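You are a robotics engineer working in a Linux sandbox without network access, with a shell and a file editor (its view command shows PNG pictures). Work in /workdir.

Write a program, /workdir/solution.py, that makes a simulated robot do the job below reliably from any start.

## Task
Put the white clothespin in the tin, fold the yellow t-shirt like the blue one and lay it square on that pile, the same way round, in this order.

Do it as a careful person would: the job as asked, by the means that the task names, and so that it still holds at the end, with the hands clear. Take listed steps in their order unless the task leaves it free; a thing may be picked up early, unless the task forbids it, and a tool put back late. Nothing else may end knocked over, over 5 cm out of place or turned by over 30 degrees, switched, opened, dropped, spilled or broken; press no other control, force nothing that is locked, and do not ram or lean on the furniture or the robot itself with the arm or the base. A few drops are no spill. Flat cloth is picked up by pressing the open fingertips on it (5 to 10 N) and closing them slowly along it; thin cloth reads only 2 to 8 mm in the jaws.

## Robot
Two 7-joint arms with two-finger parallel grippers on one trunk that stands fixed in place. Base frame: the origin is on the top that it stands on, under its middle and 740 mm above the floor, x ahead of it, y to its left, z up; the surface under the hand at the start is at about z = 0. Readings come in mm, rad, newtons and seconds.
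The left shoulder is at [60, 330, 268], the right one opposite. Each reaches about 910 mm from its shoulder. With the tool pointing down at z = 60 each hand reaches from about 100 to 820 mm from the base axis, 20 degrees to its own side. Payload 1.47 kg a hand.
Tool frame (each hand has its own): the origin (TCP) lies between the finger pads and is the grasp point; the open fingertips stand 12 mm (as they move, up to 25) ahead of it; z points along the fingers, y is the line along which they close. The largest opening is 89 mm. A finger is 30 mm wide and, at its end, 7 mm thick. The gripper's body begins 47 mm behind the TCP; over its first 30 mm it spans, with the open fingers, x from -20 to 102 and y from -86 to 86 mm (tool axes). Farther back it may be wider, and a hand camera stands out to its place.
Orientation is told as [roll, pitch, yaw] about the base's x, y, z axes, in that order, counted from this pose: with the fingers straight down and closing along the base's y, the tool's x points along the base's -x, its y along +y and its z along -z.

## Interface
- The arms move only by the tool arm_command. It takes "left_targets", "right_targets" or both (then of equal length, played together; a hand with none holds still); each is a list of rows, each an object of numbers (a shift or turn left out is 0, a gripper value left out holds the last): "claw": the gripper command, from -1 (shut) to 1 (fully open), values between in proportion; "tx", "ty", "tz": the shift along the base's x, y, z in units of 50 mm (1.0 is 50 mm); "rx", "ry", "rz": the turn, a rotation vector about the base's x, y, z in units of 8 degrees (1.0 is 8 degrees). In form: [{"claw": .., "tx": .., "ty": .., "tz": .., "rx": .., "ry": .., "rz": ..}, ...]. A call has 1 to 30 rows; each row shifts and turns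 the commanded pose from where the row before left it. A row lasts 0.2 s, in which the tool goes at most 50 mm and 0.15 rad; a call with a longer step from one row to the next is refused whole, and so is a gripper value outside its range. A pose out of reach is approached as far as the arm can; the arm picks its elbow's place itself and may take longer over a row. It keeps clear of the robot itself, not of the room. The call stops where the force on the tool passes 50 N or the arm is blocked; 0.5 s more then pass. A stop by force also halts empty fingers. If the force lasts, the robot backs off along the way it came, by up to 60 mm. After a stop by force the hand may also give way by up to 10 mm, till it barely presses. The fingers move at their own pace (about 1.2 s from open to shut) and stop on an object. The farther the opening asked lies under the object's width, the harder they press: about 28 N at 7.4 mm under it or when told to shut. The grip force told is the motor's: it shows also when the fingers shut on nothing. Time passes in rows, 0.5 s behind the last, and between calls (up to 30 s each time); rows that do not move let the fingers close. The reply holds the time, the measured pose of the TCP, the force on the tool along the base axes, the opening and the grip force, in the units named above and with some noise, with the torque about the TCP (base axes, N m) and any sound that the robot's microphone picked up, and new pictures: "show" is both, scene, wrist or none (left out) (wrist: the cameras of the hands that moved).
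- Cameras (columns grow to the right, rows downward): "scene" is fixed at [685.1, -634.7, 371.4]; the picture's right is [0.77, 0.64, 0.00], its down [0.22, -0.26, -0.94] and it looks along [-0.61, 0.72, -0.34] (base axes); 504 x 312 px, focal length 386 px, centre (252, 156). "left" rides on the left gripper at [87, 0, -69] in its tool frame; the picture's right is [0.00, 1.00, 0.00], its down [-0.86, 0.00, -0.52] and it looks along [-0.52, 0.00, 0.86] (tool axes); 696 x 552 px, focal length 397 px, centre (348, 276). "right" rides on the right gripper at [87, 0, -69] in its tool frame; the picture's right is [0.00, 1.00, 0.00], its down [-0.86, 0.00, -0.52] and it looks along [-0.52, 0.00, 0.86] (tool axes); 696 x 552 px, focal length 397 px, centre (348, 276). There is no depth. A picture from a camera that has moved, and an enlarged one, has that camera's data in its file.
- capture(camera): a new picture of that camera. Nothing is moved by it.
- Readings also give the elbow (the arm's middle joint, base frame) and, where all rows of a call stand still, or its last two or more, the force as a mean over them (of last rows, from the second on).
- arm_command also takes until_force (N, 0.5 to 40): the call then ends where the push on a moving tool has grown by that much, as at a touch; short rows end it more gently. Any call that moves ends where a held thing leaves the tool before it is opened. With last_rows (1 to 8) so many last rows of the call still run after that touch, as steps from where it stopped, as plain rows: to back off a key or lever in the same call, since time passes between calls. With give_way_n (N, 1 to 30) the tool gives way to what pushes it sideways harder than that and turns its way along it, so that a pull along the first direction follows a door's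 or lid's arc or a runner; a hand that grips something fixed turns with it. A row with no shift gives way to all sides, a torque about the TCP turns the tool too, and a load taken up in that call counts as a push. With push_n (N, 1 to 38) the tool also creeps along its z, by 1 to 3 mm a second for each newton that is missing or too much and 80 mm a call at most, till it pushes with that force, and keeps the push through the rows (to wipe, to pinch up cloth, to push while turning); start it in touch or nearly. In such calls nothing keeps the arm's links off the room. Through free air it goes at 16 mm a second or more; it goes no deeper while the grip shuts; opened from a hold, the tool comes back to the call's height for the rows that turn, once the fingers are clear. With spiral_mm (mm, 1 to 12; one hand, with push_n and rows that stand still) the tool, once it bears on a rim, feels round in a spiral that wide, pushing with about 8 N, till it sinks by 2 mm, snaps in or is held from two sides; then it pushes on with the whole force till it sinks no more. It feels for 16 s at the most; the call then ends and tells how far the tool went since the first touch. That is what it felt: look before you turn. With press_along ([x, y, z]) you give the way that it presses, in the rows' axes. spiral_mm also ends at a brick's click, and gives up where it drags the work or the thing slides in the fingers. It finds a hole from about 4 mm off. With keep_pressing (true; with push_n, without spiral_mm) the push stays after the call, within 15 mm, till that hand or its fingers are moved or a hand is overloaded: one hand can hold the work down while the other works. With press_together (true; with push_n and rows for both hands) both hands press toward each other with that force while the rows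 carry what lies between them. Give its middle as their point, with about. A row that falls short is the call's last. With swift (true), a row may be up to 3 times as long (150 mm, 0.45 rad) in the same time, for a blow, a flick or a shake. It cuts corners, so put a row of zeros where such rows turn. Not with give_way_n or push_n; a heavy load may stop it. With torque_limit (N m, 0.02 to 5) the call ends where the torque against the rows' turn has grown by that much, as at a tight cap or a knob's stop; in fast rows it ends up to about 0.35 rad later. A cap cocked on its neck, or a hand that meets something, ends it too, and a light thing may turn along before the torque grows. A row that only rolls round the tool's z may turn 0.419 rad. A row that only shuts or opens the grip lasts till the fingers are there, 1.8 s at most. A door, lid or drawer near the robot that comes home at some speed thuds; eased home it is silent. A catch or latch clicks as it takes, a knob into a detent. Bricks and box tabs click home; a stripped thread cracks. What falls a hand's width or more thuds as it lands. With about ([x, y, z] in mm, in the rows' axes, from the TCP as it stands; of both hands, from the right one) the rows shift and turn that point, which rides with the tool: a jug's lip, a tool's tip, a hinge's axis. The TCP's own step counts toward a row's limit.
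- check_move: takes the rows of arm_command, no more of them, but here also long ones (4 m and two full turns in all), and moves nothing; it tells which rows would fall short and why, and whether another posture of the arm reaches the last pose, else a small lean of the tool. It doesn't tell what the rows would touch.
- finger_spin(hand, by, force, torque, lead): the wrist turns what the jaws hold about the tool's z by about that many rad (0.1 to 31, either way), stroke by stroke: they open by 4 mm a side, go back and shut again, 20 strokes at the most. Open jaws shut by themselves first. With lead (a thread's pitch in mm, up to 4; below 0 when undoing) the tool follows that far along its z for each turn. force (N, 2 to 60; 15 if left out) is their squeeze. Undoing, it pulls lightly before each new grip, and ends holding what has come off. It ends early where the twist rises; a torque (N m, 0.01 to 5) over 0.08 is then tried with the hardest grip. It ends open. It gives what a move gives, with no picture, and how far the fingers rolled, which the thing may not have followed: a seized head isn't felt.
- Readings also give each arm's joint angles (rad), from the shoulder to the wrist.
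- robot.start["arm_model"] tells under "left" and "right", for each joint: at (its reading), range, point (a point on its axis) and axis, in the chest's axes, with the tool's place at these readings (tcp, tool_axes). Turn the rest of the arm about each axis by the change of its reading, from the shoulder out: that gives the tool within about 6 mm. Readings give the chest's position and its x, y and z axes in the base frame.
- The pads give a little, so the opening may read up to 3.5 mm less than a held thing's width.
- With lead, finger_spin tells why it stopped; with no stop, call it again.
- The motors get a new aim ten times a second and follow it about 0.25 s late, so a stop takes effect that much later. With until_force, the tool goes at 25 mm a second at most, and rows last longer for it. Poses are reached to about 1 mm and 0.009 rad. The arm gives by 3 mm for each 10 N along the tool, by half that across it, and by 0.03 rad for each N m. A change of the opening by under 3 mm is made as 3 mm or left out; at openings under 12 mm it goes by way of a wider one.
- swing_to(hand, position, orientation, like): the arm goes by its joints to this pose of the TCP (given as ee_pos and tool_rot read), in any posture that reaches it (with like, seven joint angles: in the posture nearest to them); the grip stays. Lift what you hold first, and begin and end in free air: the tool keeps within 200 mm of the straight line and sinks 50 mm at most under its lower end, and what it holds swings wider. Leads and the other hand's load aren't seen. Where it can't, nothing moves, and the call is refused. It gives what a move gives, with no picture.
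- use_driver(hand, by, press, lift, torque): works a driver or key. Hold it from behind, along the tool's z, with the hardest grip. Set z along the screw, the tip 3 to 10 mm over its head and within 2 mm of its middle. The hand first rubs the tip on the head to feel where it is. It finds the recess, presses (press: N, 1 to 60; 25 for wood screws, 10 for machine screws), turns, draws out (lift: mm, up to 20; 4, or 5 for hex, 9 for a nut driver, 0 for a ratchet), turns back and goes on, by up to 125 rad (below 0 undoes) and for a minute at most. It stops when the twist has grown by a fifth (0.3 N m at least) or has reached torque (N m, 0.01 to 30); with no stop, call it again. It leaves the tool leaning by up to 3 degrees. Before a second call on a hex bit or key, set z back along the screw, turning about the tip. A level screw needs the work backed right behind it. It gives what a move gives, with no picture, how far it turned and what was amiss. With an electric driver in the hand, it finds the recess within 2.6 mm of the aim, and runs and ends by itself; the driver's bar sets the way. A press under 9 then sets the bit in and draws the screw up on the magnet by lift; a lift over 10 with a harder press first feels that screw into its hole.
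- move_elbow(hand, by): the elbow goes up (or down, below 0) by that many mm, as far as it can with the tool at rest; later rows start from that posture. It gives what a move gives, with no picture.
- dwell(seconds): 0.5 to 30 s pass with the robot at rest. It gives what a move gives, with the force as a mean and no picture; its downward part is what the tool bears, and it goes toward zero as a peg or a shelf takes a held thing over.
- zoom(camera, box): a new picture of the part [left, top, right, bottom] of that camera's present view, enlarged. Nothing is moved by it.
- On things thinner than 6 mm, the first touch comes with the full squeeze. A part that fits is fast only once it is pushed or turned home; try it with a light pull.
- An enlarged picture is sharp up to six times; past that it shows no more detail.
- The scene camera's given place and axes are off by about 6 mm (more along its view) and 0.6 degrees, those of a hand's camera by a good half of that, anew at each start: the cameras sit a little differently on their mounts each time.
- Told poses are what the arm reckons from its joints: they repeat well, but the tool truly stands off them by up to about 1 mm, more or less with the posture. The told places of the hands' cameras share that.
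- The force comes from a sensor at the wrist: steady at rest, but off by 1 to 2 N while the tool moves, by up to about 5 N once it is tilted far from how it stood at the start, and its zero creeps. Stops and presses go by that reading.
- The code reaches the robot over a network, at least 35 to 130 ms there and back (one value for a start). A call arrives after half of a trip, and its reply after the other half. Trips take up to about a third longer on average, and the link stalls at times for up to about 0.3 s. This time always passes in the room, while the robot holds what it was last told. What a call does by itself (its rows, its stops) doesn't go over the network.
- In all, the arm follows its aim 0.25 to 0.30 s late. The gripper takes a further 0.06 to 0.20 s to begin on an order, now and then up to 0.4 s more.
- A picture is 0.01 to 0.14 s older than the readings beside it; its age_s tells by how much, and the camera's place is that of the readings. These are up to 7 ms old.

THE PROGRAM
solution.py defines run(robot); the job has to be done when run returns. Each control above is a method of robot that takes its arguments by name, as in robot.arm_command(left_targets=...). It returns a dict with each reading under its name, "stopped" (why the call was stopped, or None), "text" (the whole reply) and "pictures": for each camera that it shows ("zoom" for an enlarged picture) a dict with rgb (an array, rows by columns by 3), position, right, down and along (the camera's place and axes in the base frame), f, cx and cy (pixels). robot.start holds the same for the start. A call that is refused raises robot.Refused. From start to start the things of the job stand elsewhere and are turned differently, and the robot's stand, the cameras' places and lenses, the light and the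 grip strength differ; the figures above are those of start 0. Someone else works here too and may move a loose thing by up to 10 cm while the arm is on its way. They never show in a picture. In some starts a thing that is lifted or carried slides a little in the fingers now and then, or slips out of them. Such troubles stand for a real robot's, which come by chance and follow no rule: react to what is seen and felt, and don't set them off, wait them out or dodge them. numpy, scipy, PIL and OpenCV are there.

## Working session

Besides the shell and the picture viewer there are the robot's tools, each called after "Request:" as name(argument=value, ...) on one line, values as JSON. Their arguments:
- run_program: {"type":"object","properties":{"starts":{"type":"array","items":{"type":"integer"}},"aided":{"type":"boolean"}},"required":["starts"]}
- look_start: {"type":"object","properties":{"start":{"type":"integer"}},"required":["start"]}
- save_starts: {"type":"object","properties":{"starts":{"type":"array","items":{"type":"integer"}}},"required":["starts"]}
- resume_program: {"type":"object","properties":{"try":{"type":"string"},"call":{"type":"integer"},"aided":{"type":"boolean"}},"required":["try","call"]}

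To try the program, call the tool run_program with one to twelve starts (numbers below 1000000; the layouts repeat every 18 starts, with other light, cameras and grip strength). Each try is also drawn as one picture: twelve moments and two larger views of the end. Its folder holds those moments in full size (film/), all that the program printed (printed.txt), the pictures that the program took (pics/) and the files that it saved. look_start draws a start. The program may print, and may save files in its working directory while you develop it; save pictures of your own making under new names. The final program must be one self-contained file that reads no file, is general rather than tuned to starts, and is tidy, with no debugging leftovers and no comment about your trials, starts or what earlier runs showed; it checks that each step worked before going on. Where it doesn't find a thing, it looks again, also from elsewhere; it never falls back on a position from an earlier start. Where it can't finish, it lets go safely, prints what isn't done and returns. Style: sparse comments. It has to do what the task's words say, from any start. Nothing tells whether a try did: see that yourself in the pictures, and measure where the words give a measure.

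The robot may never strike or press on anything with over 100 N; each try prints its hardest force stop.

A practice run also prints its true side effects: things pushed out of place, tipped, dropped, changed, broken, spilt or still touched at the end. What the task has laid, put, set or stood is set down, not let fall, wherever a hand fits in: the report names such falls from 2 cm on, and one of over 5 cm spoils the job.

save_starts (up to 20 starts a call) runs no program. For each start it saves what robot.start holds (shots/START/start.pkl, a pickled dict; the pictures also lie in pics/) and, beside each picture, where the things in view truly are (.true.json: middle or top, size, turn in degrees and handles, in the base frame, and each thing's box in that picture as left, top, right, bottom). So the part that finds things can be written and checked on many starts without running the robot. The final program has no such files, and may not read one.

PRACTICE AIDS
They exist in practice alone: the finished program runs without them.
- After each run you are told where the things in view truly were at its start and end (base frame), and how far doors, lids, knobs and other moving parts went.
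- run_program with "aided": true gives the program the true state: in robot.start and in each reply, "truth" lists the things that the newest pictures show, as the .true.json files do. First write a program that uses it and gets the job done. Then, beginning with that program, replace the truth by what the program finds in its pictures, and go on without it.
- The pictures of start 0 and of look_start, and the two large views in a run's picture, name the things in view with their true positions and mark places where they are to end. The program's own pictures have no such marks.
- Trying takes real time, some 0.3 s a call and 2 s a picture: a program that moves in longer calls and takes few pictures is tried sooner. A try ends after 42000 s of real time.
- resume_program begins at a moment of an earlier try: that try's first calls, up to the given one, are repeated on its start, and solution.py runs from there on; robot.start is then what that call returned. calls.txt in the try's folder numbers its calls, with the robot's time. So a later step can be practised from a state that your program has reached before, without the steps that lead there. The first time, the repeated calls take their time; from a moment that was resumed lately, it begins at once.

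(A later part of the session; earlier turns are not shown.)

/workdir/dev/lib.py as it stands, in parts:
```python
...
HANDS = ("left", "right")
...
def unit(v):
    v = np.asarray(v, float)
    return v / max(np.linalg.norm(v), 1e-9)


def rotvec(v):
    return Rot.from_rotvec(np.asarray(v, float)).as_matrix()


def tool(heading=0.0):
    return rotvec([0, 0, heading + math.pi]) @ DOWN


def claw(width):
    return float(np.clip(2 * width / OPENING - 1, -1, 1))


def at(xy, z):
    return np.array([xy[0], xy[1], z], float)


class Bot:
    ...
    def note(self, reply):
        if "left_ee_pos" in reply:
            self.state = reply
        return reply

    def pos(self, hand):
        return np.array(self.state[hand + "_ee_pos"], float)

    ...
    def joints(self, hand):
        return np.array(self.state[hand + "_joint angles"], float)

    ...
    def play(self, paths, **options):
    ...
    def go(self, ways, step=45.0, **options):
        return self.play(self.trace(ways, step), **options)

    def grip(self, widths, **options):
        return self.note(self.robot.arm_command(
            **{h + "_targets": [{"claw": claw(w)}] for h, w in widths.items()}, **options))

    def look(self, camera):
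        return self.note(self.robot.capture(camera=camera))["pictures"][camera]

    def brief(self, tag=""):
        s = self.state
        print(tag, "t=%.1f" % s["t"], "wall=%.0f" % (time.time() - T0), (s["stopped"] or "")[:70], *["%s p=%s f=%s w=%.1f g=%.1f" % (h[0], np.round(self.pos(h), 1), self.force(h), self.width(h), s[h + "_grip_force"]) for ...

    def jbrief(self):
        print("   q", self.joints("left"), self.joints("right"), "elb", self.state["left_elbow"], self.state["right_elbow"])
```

View /workdir/out/a.png

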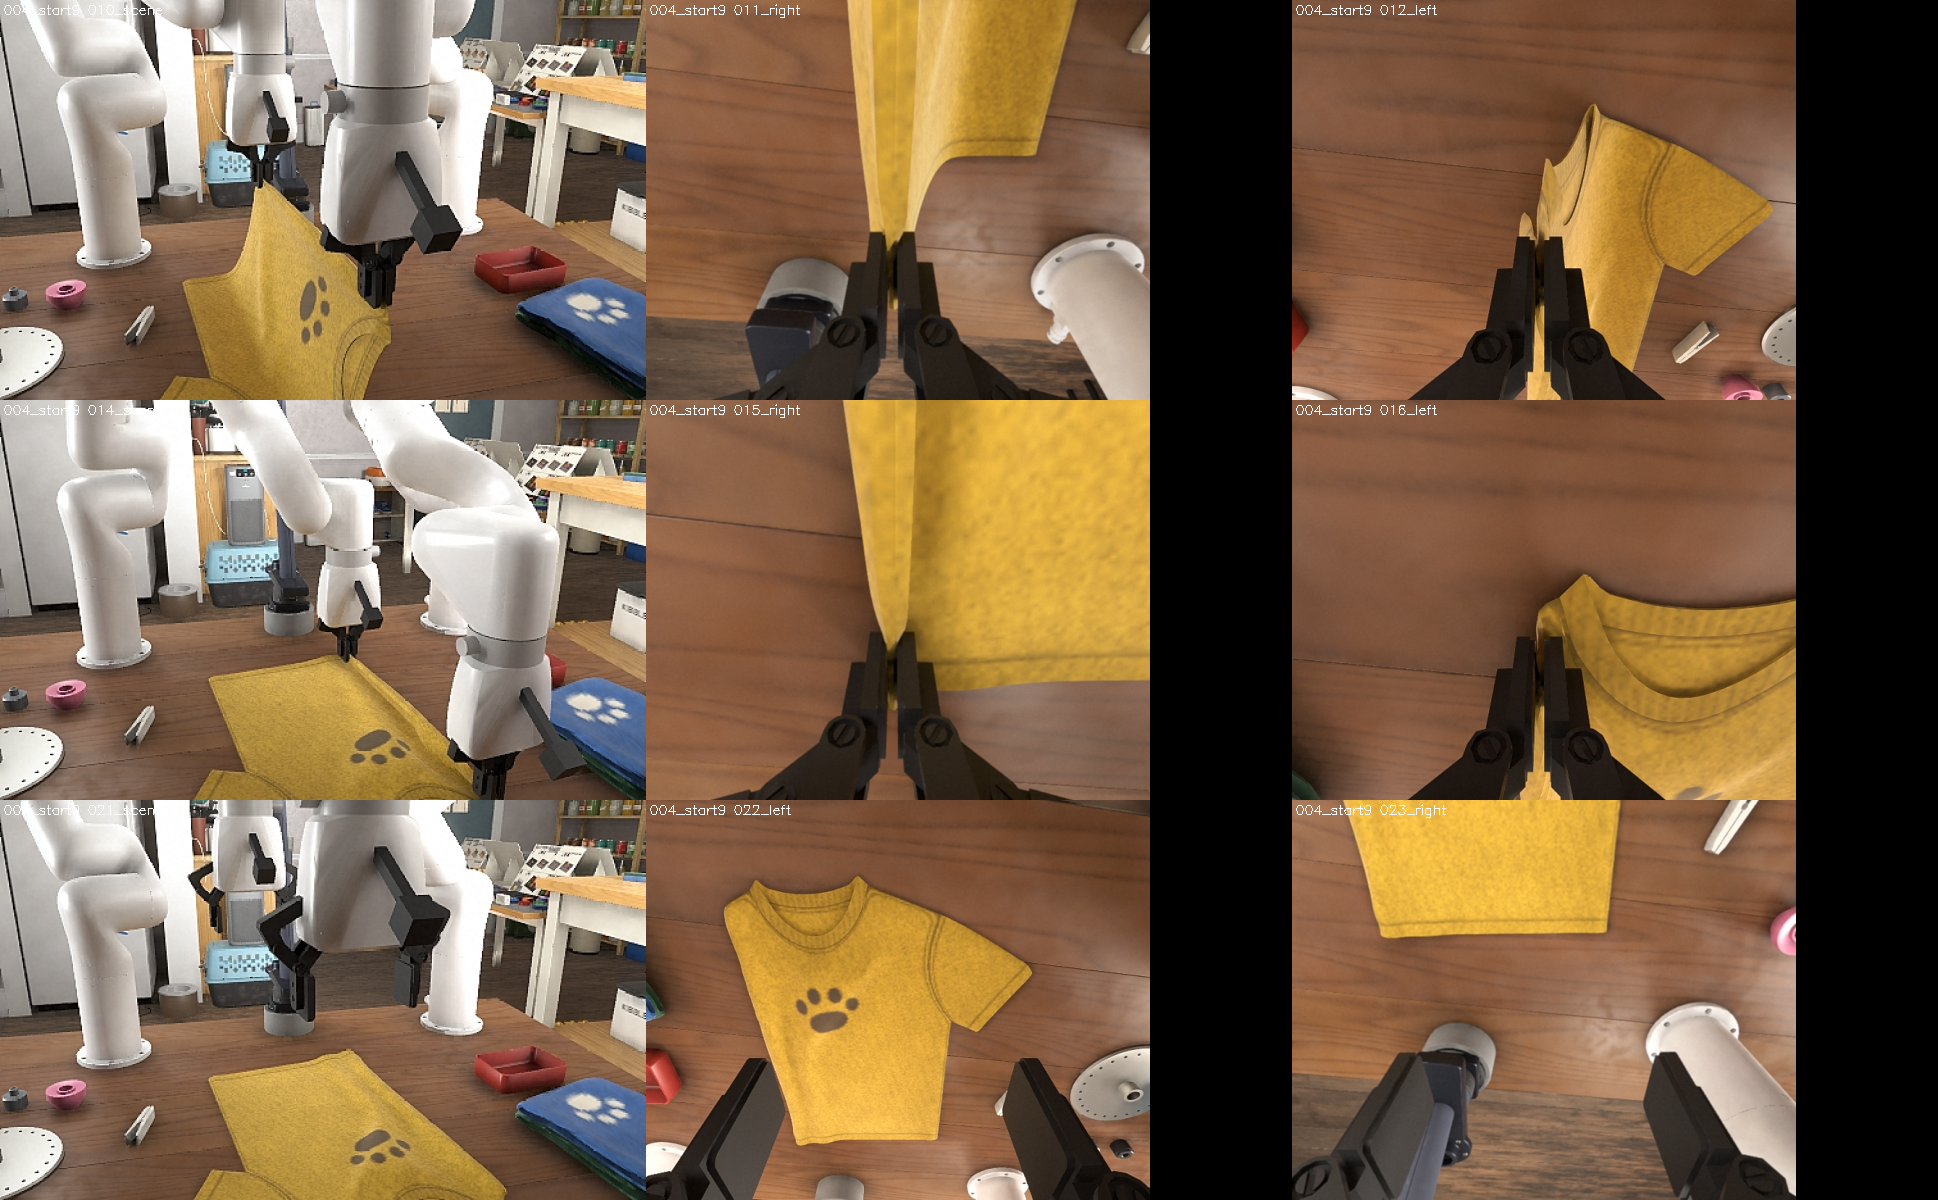

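View /workdir/out/b.png

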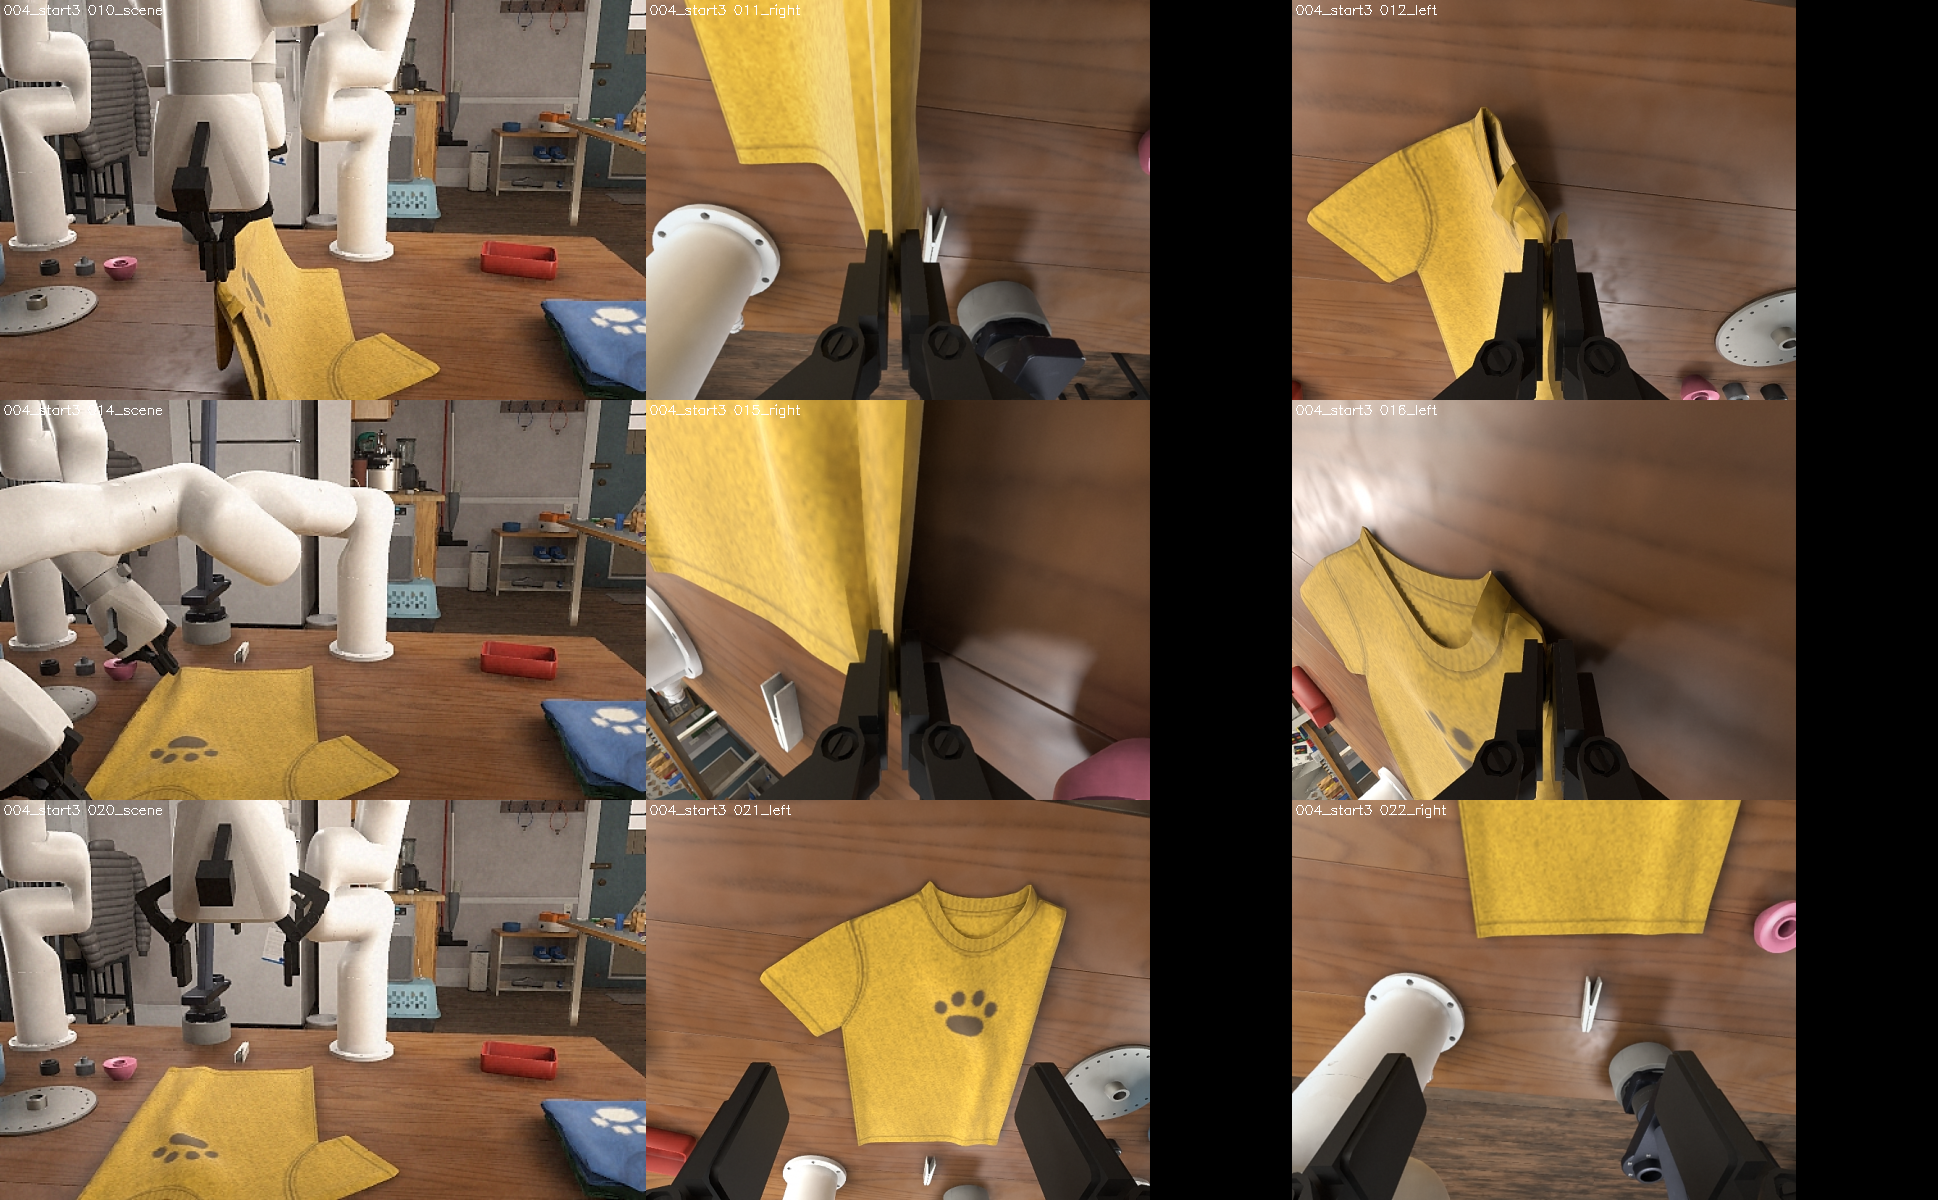

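```bash
cd /workdir; cat > dev/e3.py <<'E'
def tcp(tip, R):
    return tip - 25 * R[:, 2]

def yellow(b):
    T = [t for t in b.state.get('truth', []) if 'yellow' in t['name']]
    if T:
        t = T[0]; print('   Y', {k: (np.array(v).astype(int).tolist() if k not in ('name', 'lies_open') else v) for k, v in t.items() if k != 'name'})
        return t

def pinch(b, spots, R, w0, mode, z=34, force=7):
    b.go({h: [(at(p, z + 40), R[h], w0), (at(p, z), R[h], w0)] for h, p in spots.items()}); b.brief('over')
    b.note(b.robot.arm_command(**{h + '_targets': [{}] * 3 for h in spots}, push_n=force)); b.brief('push')
    if mode == 1:
        b.note(b.robot.arm_command(**{h + '_targets': [{'claw': claw(w)} for w in np.linspace(w0, 0, 4)[1:]] for h in spots}, push_n=force))
    elif mode == 2:
        b.grip({h: 0 for h in spots})
    else:
        b.note(b.robot.arm_command(**{h + '_targets': [{'claw': claw(w), 'tz': .004} for w in np.linspace(w0, 0, 7)[1:]] for h in spots}))
    b.brief('shut')

def fold_under(b, spots, R, inward, H, top, end, stretch, zend=8, pics=True):
    hs = list(spots)
    e = {hs[0]: unit(spots[hs[0]] - spots[hs[1]]), hs[1]: unit(spots[hs[1]] - spots[hs[0]])}
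    def pose(h, s, z, w=0, st=stretch):
        return (tcp(at(spots[h] + inward * s + e[h] * st / 2, z), R[h]), R[h], w)
    b.go({h: [pose(h, 0, 15, 0, 0), pose(h, top * .5, H * .55), pose(h, top, H)] for h in hs}, step=25); b.brief('top')
    b.look('scene'); [b.look(h) for h in hs]
    b.go({h: [pose(h, end, zend)] for h in hs}, step=25); b.brief('down')
    b.grip({h: 26 for h in hs}); b.brief('open')
    b.go({h: [pose(h, end - 20, zend + 8, 26), pose(h, end - 35, zend + 50, 26)] for h in hs}, step=20); b.brief('off')

def run(robot):
    n = int(os.getcwd().split('start')[-1].split('_')[0])
    P = dict(w0=32, mode=1, H2=150, hv=70, hw=40, td=30, tw=40, direct=False, ttilt=0., etilt=0.)
    P.update({9: {}, 3: dict(mode=2, td=12, tw=50), 2: dict(mode=3, direct=True), 13: dict(mode=2, hv=62, td=14, tw=40, ttilt=.6, etilt=.6),
              4: dict(mode=3, H2=120, td=36, tw=50, hw=50), 8: dict(td=18, tw=40, etilt=.5, hv=75), 16: dict(mode=3, td=24, tw=30, hw=32, w0=26, etilt=.5)}[n])
    b = Bot(robot)
    T = yellow(b)
    pile = [t for t in robot.start['truth'] if 'blue t' in t['name']][0]
    c = np.array(T['own_corners'])[:, :2]
    hem = (c[0] + c[1]) / 2; l = unit(c[0] - c[1]); a = np.array([l[1], -l[0]])
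    yaw = math.atan2(a[1], a[0])
    S = lambda u, v: hem + a * u + l * v
    cy = S(220, 0)[1]
    side = -1 if cy > 0 else 1
    shift = min(max(abs(cy) - 16, 20), 115)
    R = {h: tool(yaw) for h in HANDS}
    V = 96
    spots = {'right': S(22, side * V), 'left': S(408, side * V)}
    ways = {}
    for h in HANDS:
        s = np.sign(b.joints(h)[6]) * (1 if h == 'left' else -1)
        p = b.pos(h); q = at(spots[h], 200)
        ways[h] = [((p + q) / 2, tool(s * math.pi / 2)), (q, R[h])]
    b.go(ways)
    pinch(b, spots, R, P['w0'], P['mode'])
    fold_under(b, spots, R, -side * l, 160, 145 - shift, -shift, 6)
    hem = hem + side * l * (shift + P['w0'] / 2)
    spots = {'right': S(22, -side * V), 'left': S(408, -side * V)}
    b.go({h: [(at(spots[h], 200), R[h], 89)] for h in HANDS})
    b.look('left'); yellow(b)
    pinch(b, spots, R, P['w0'], P['mode'])
    fold_under(b, spots, R, side * l, P['H2'], P['H2'] - 12, 0, 6)
    hem = hem - side * l * (P['w0'] / 2)
    b.go({'left': [(at(S(390, 0), 260), R['left'], 89)], 'right': [(at(S(80, -150), 260), R['right'], 89)]})
    b.look('scene'); b.look('left'); yellow(b); print(hem)
    RL = tool(yaw + math.pi / 2)
    if P['direct']:
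        spot = S(221, 0); d = 0
        b.go({'left': [(at(spot, 150), RL, 40)], 'right': [(at(S(150, -260), 260), R['right'])]})
        pinch(b, {'left': spot}, {'left': RL}, 44, P['mode'])
    else:
        R = {'left': RL, 'right': tool(yaw - math.pi / 2)}
        spots = {'left': S(221, P['hv']), 'right': S(221, -P['hv'])}
        b.go({h: [(at(spots[h], 150), R[h], P['hw'])] for h in HANDS}); b.brief('side'); b.jbrief()
        pinch(b, spots, R, P['hw'], P['mode'], 42)
        fold_under(b, spots, R, a, 230, 150, -110, 3, 10)
        edge = S(221 - 110 - P['hw'] / 2 + 4, 0)
        b.go({'left': [(at(edge + a * 220, 260), tool(yaw), 89)], 'right': [(at(edge - l * 260, 260), R['right'], 89)]})
        b.look('scene'); b.look('left'); t = yellow(b); print(edge)
        k = np.array(t['corners'])[:, :2]; k = k[np.argsort(k @ a)[:2]]; edge = k.mean(0); print(edge)
        d = P['td']; spot = edge + a * d
        th = P['ttilt']
        if th:
            Rt = rotvec(-at(l, 0) * th) @ RL
            low = P['tw'] / 2 + 7
            tip = at(edge - a * 8, 1) + low * (at(a, 0) * math.cos(th) + np.array([0, 0, math.sin(th)]))
            b.go({'left': [(tcp(tip + [0, 0, 100], Rt), Rt, P['tw']), (tcp(tip + [0, 0, 8], Rt), Rt)]})
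            b.go({'left': [(tcp(tip + [0, 0, -10], Rt), Rt)]}, step=5, until_force=2); b.brief('touch')
            p = b.pos('left')
            b.go({'left': [(p + at(a * 25, .5), Rt)]}, step=10); b.brief('slid')
            p = b.pos('left'); y = at(a, 0) * math.cos(th) + np.array([0, 0, math.sin(th)])
            b.play({'left': [(p - y * (P['tw'] - w) / 2 * .8, Rt, w) for w in np.linspace(P['tw'], 0, 6)[1:]]}); b.brief('shut')
            d = 20
        else:
            b.go({'left': [(at(spot, 150), RL, P['tw'])]})
            pinch(b, {'left': spot}, {'left': RL}, P['tw'], P['mode'], 52)
    b.look('scene'); b.look('left')
    py = math.radians(pile['yaw'] + 90); pa = np.array([math.cos(py), math.sin(py)]); pl = np.array([-pa[1], pa[0]]); pc = np.array(pile['centre'][:2])
    def pose(xy, z, hd, th, w=0):
        Q = rotvec(np.array([math.sin(hd), -math.cos(hd), 0]) * th) @ tool(hd + math.pi / 2)
        return (tcp(at(xy, z), Q), Q, w)
    b.go({'left': [pose(spot, 20, yaw, P['ttilt']), pose(spot + a * 90, 130, yaw, .2), pose(spot + a * 170, 280, yaw, .3)]}, step=25); b.brief('lifted')
    b.look('scene'); b.look('right')
    b.go({'left': [pose(pc + pa * 150, 270, py, .4)]}, step=30); b.brief('over pile'); b.jbrief()
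    b.look('scene')
    end = pc + pa * (-114 + max(d, 20))
    b.go({'left': [pose(pc + pa * 110, 235, py, .4), pose(end, 54, py, P['etilt'])]}, step=22); b.brief('laid')
    b.look('scene'); b.look('left')
    b.grip({'left': 36}); b.brief('open')
    b.go({'left': [pose(end - pa * 22, 64, py, P['etilt'], 36), pose(end - pa * 40, 110, py, P['etilt'], 36)]}, step=15)
    b.go({'left': [(at(pc + pa * 50, 270), tool(py), 89)]})
    b.look('scene'); b.look('left'); yellow(b); print(pile)
E
cat dev/lib.py dev/e3.py > solution.py
```

```text
(no output)
```

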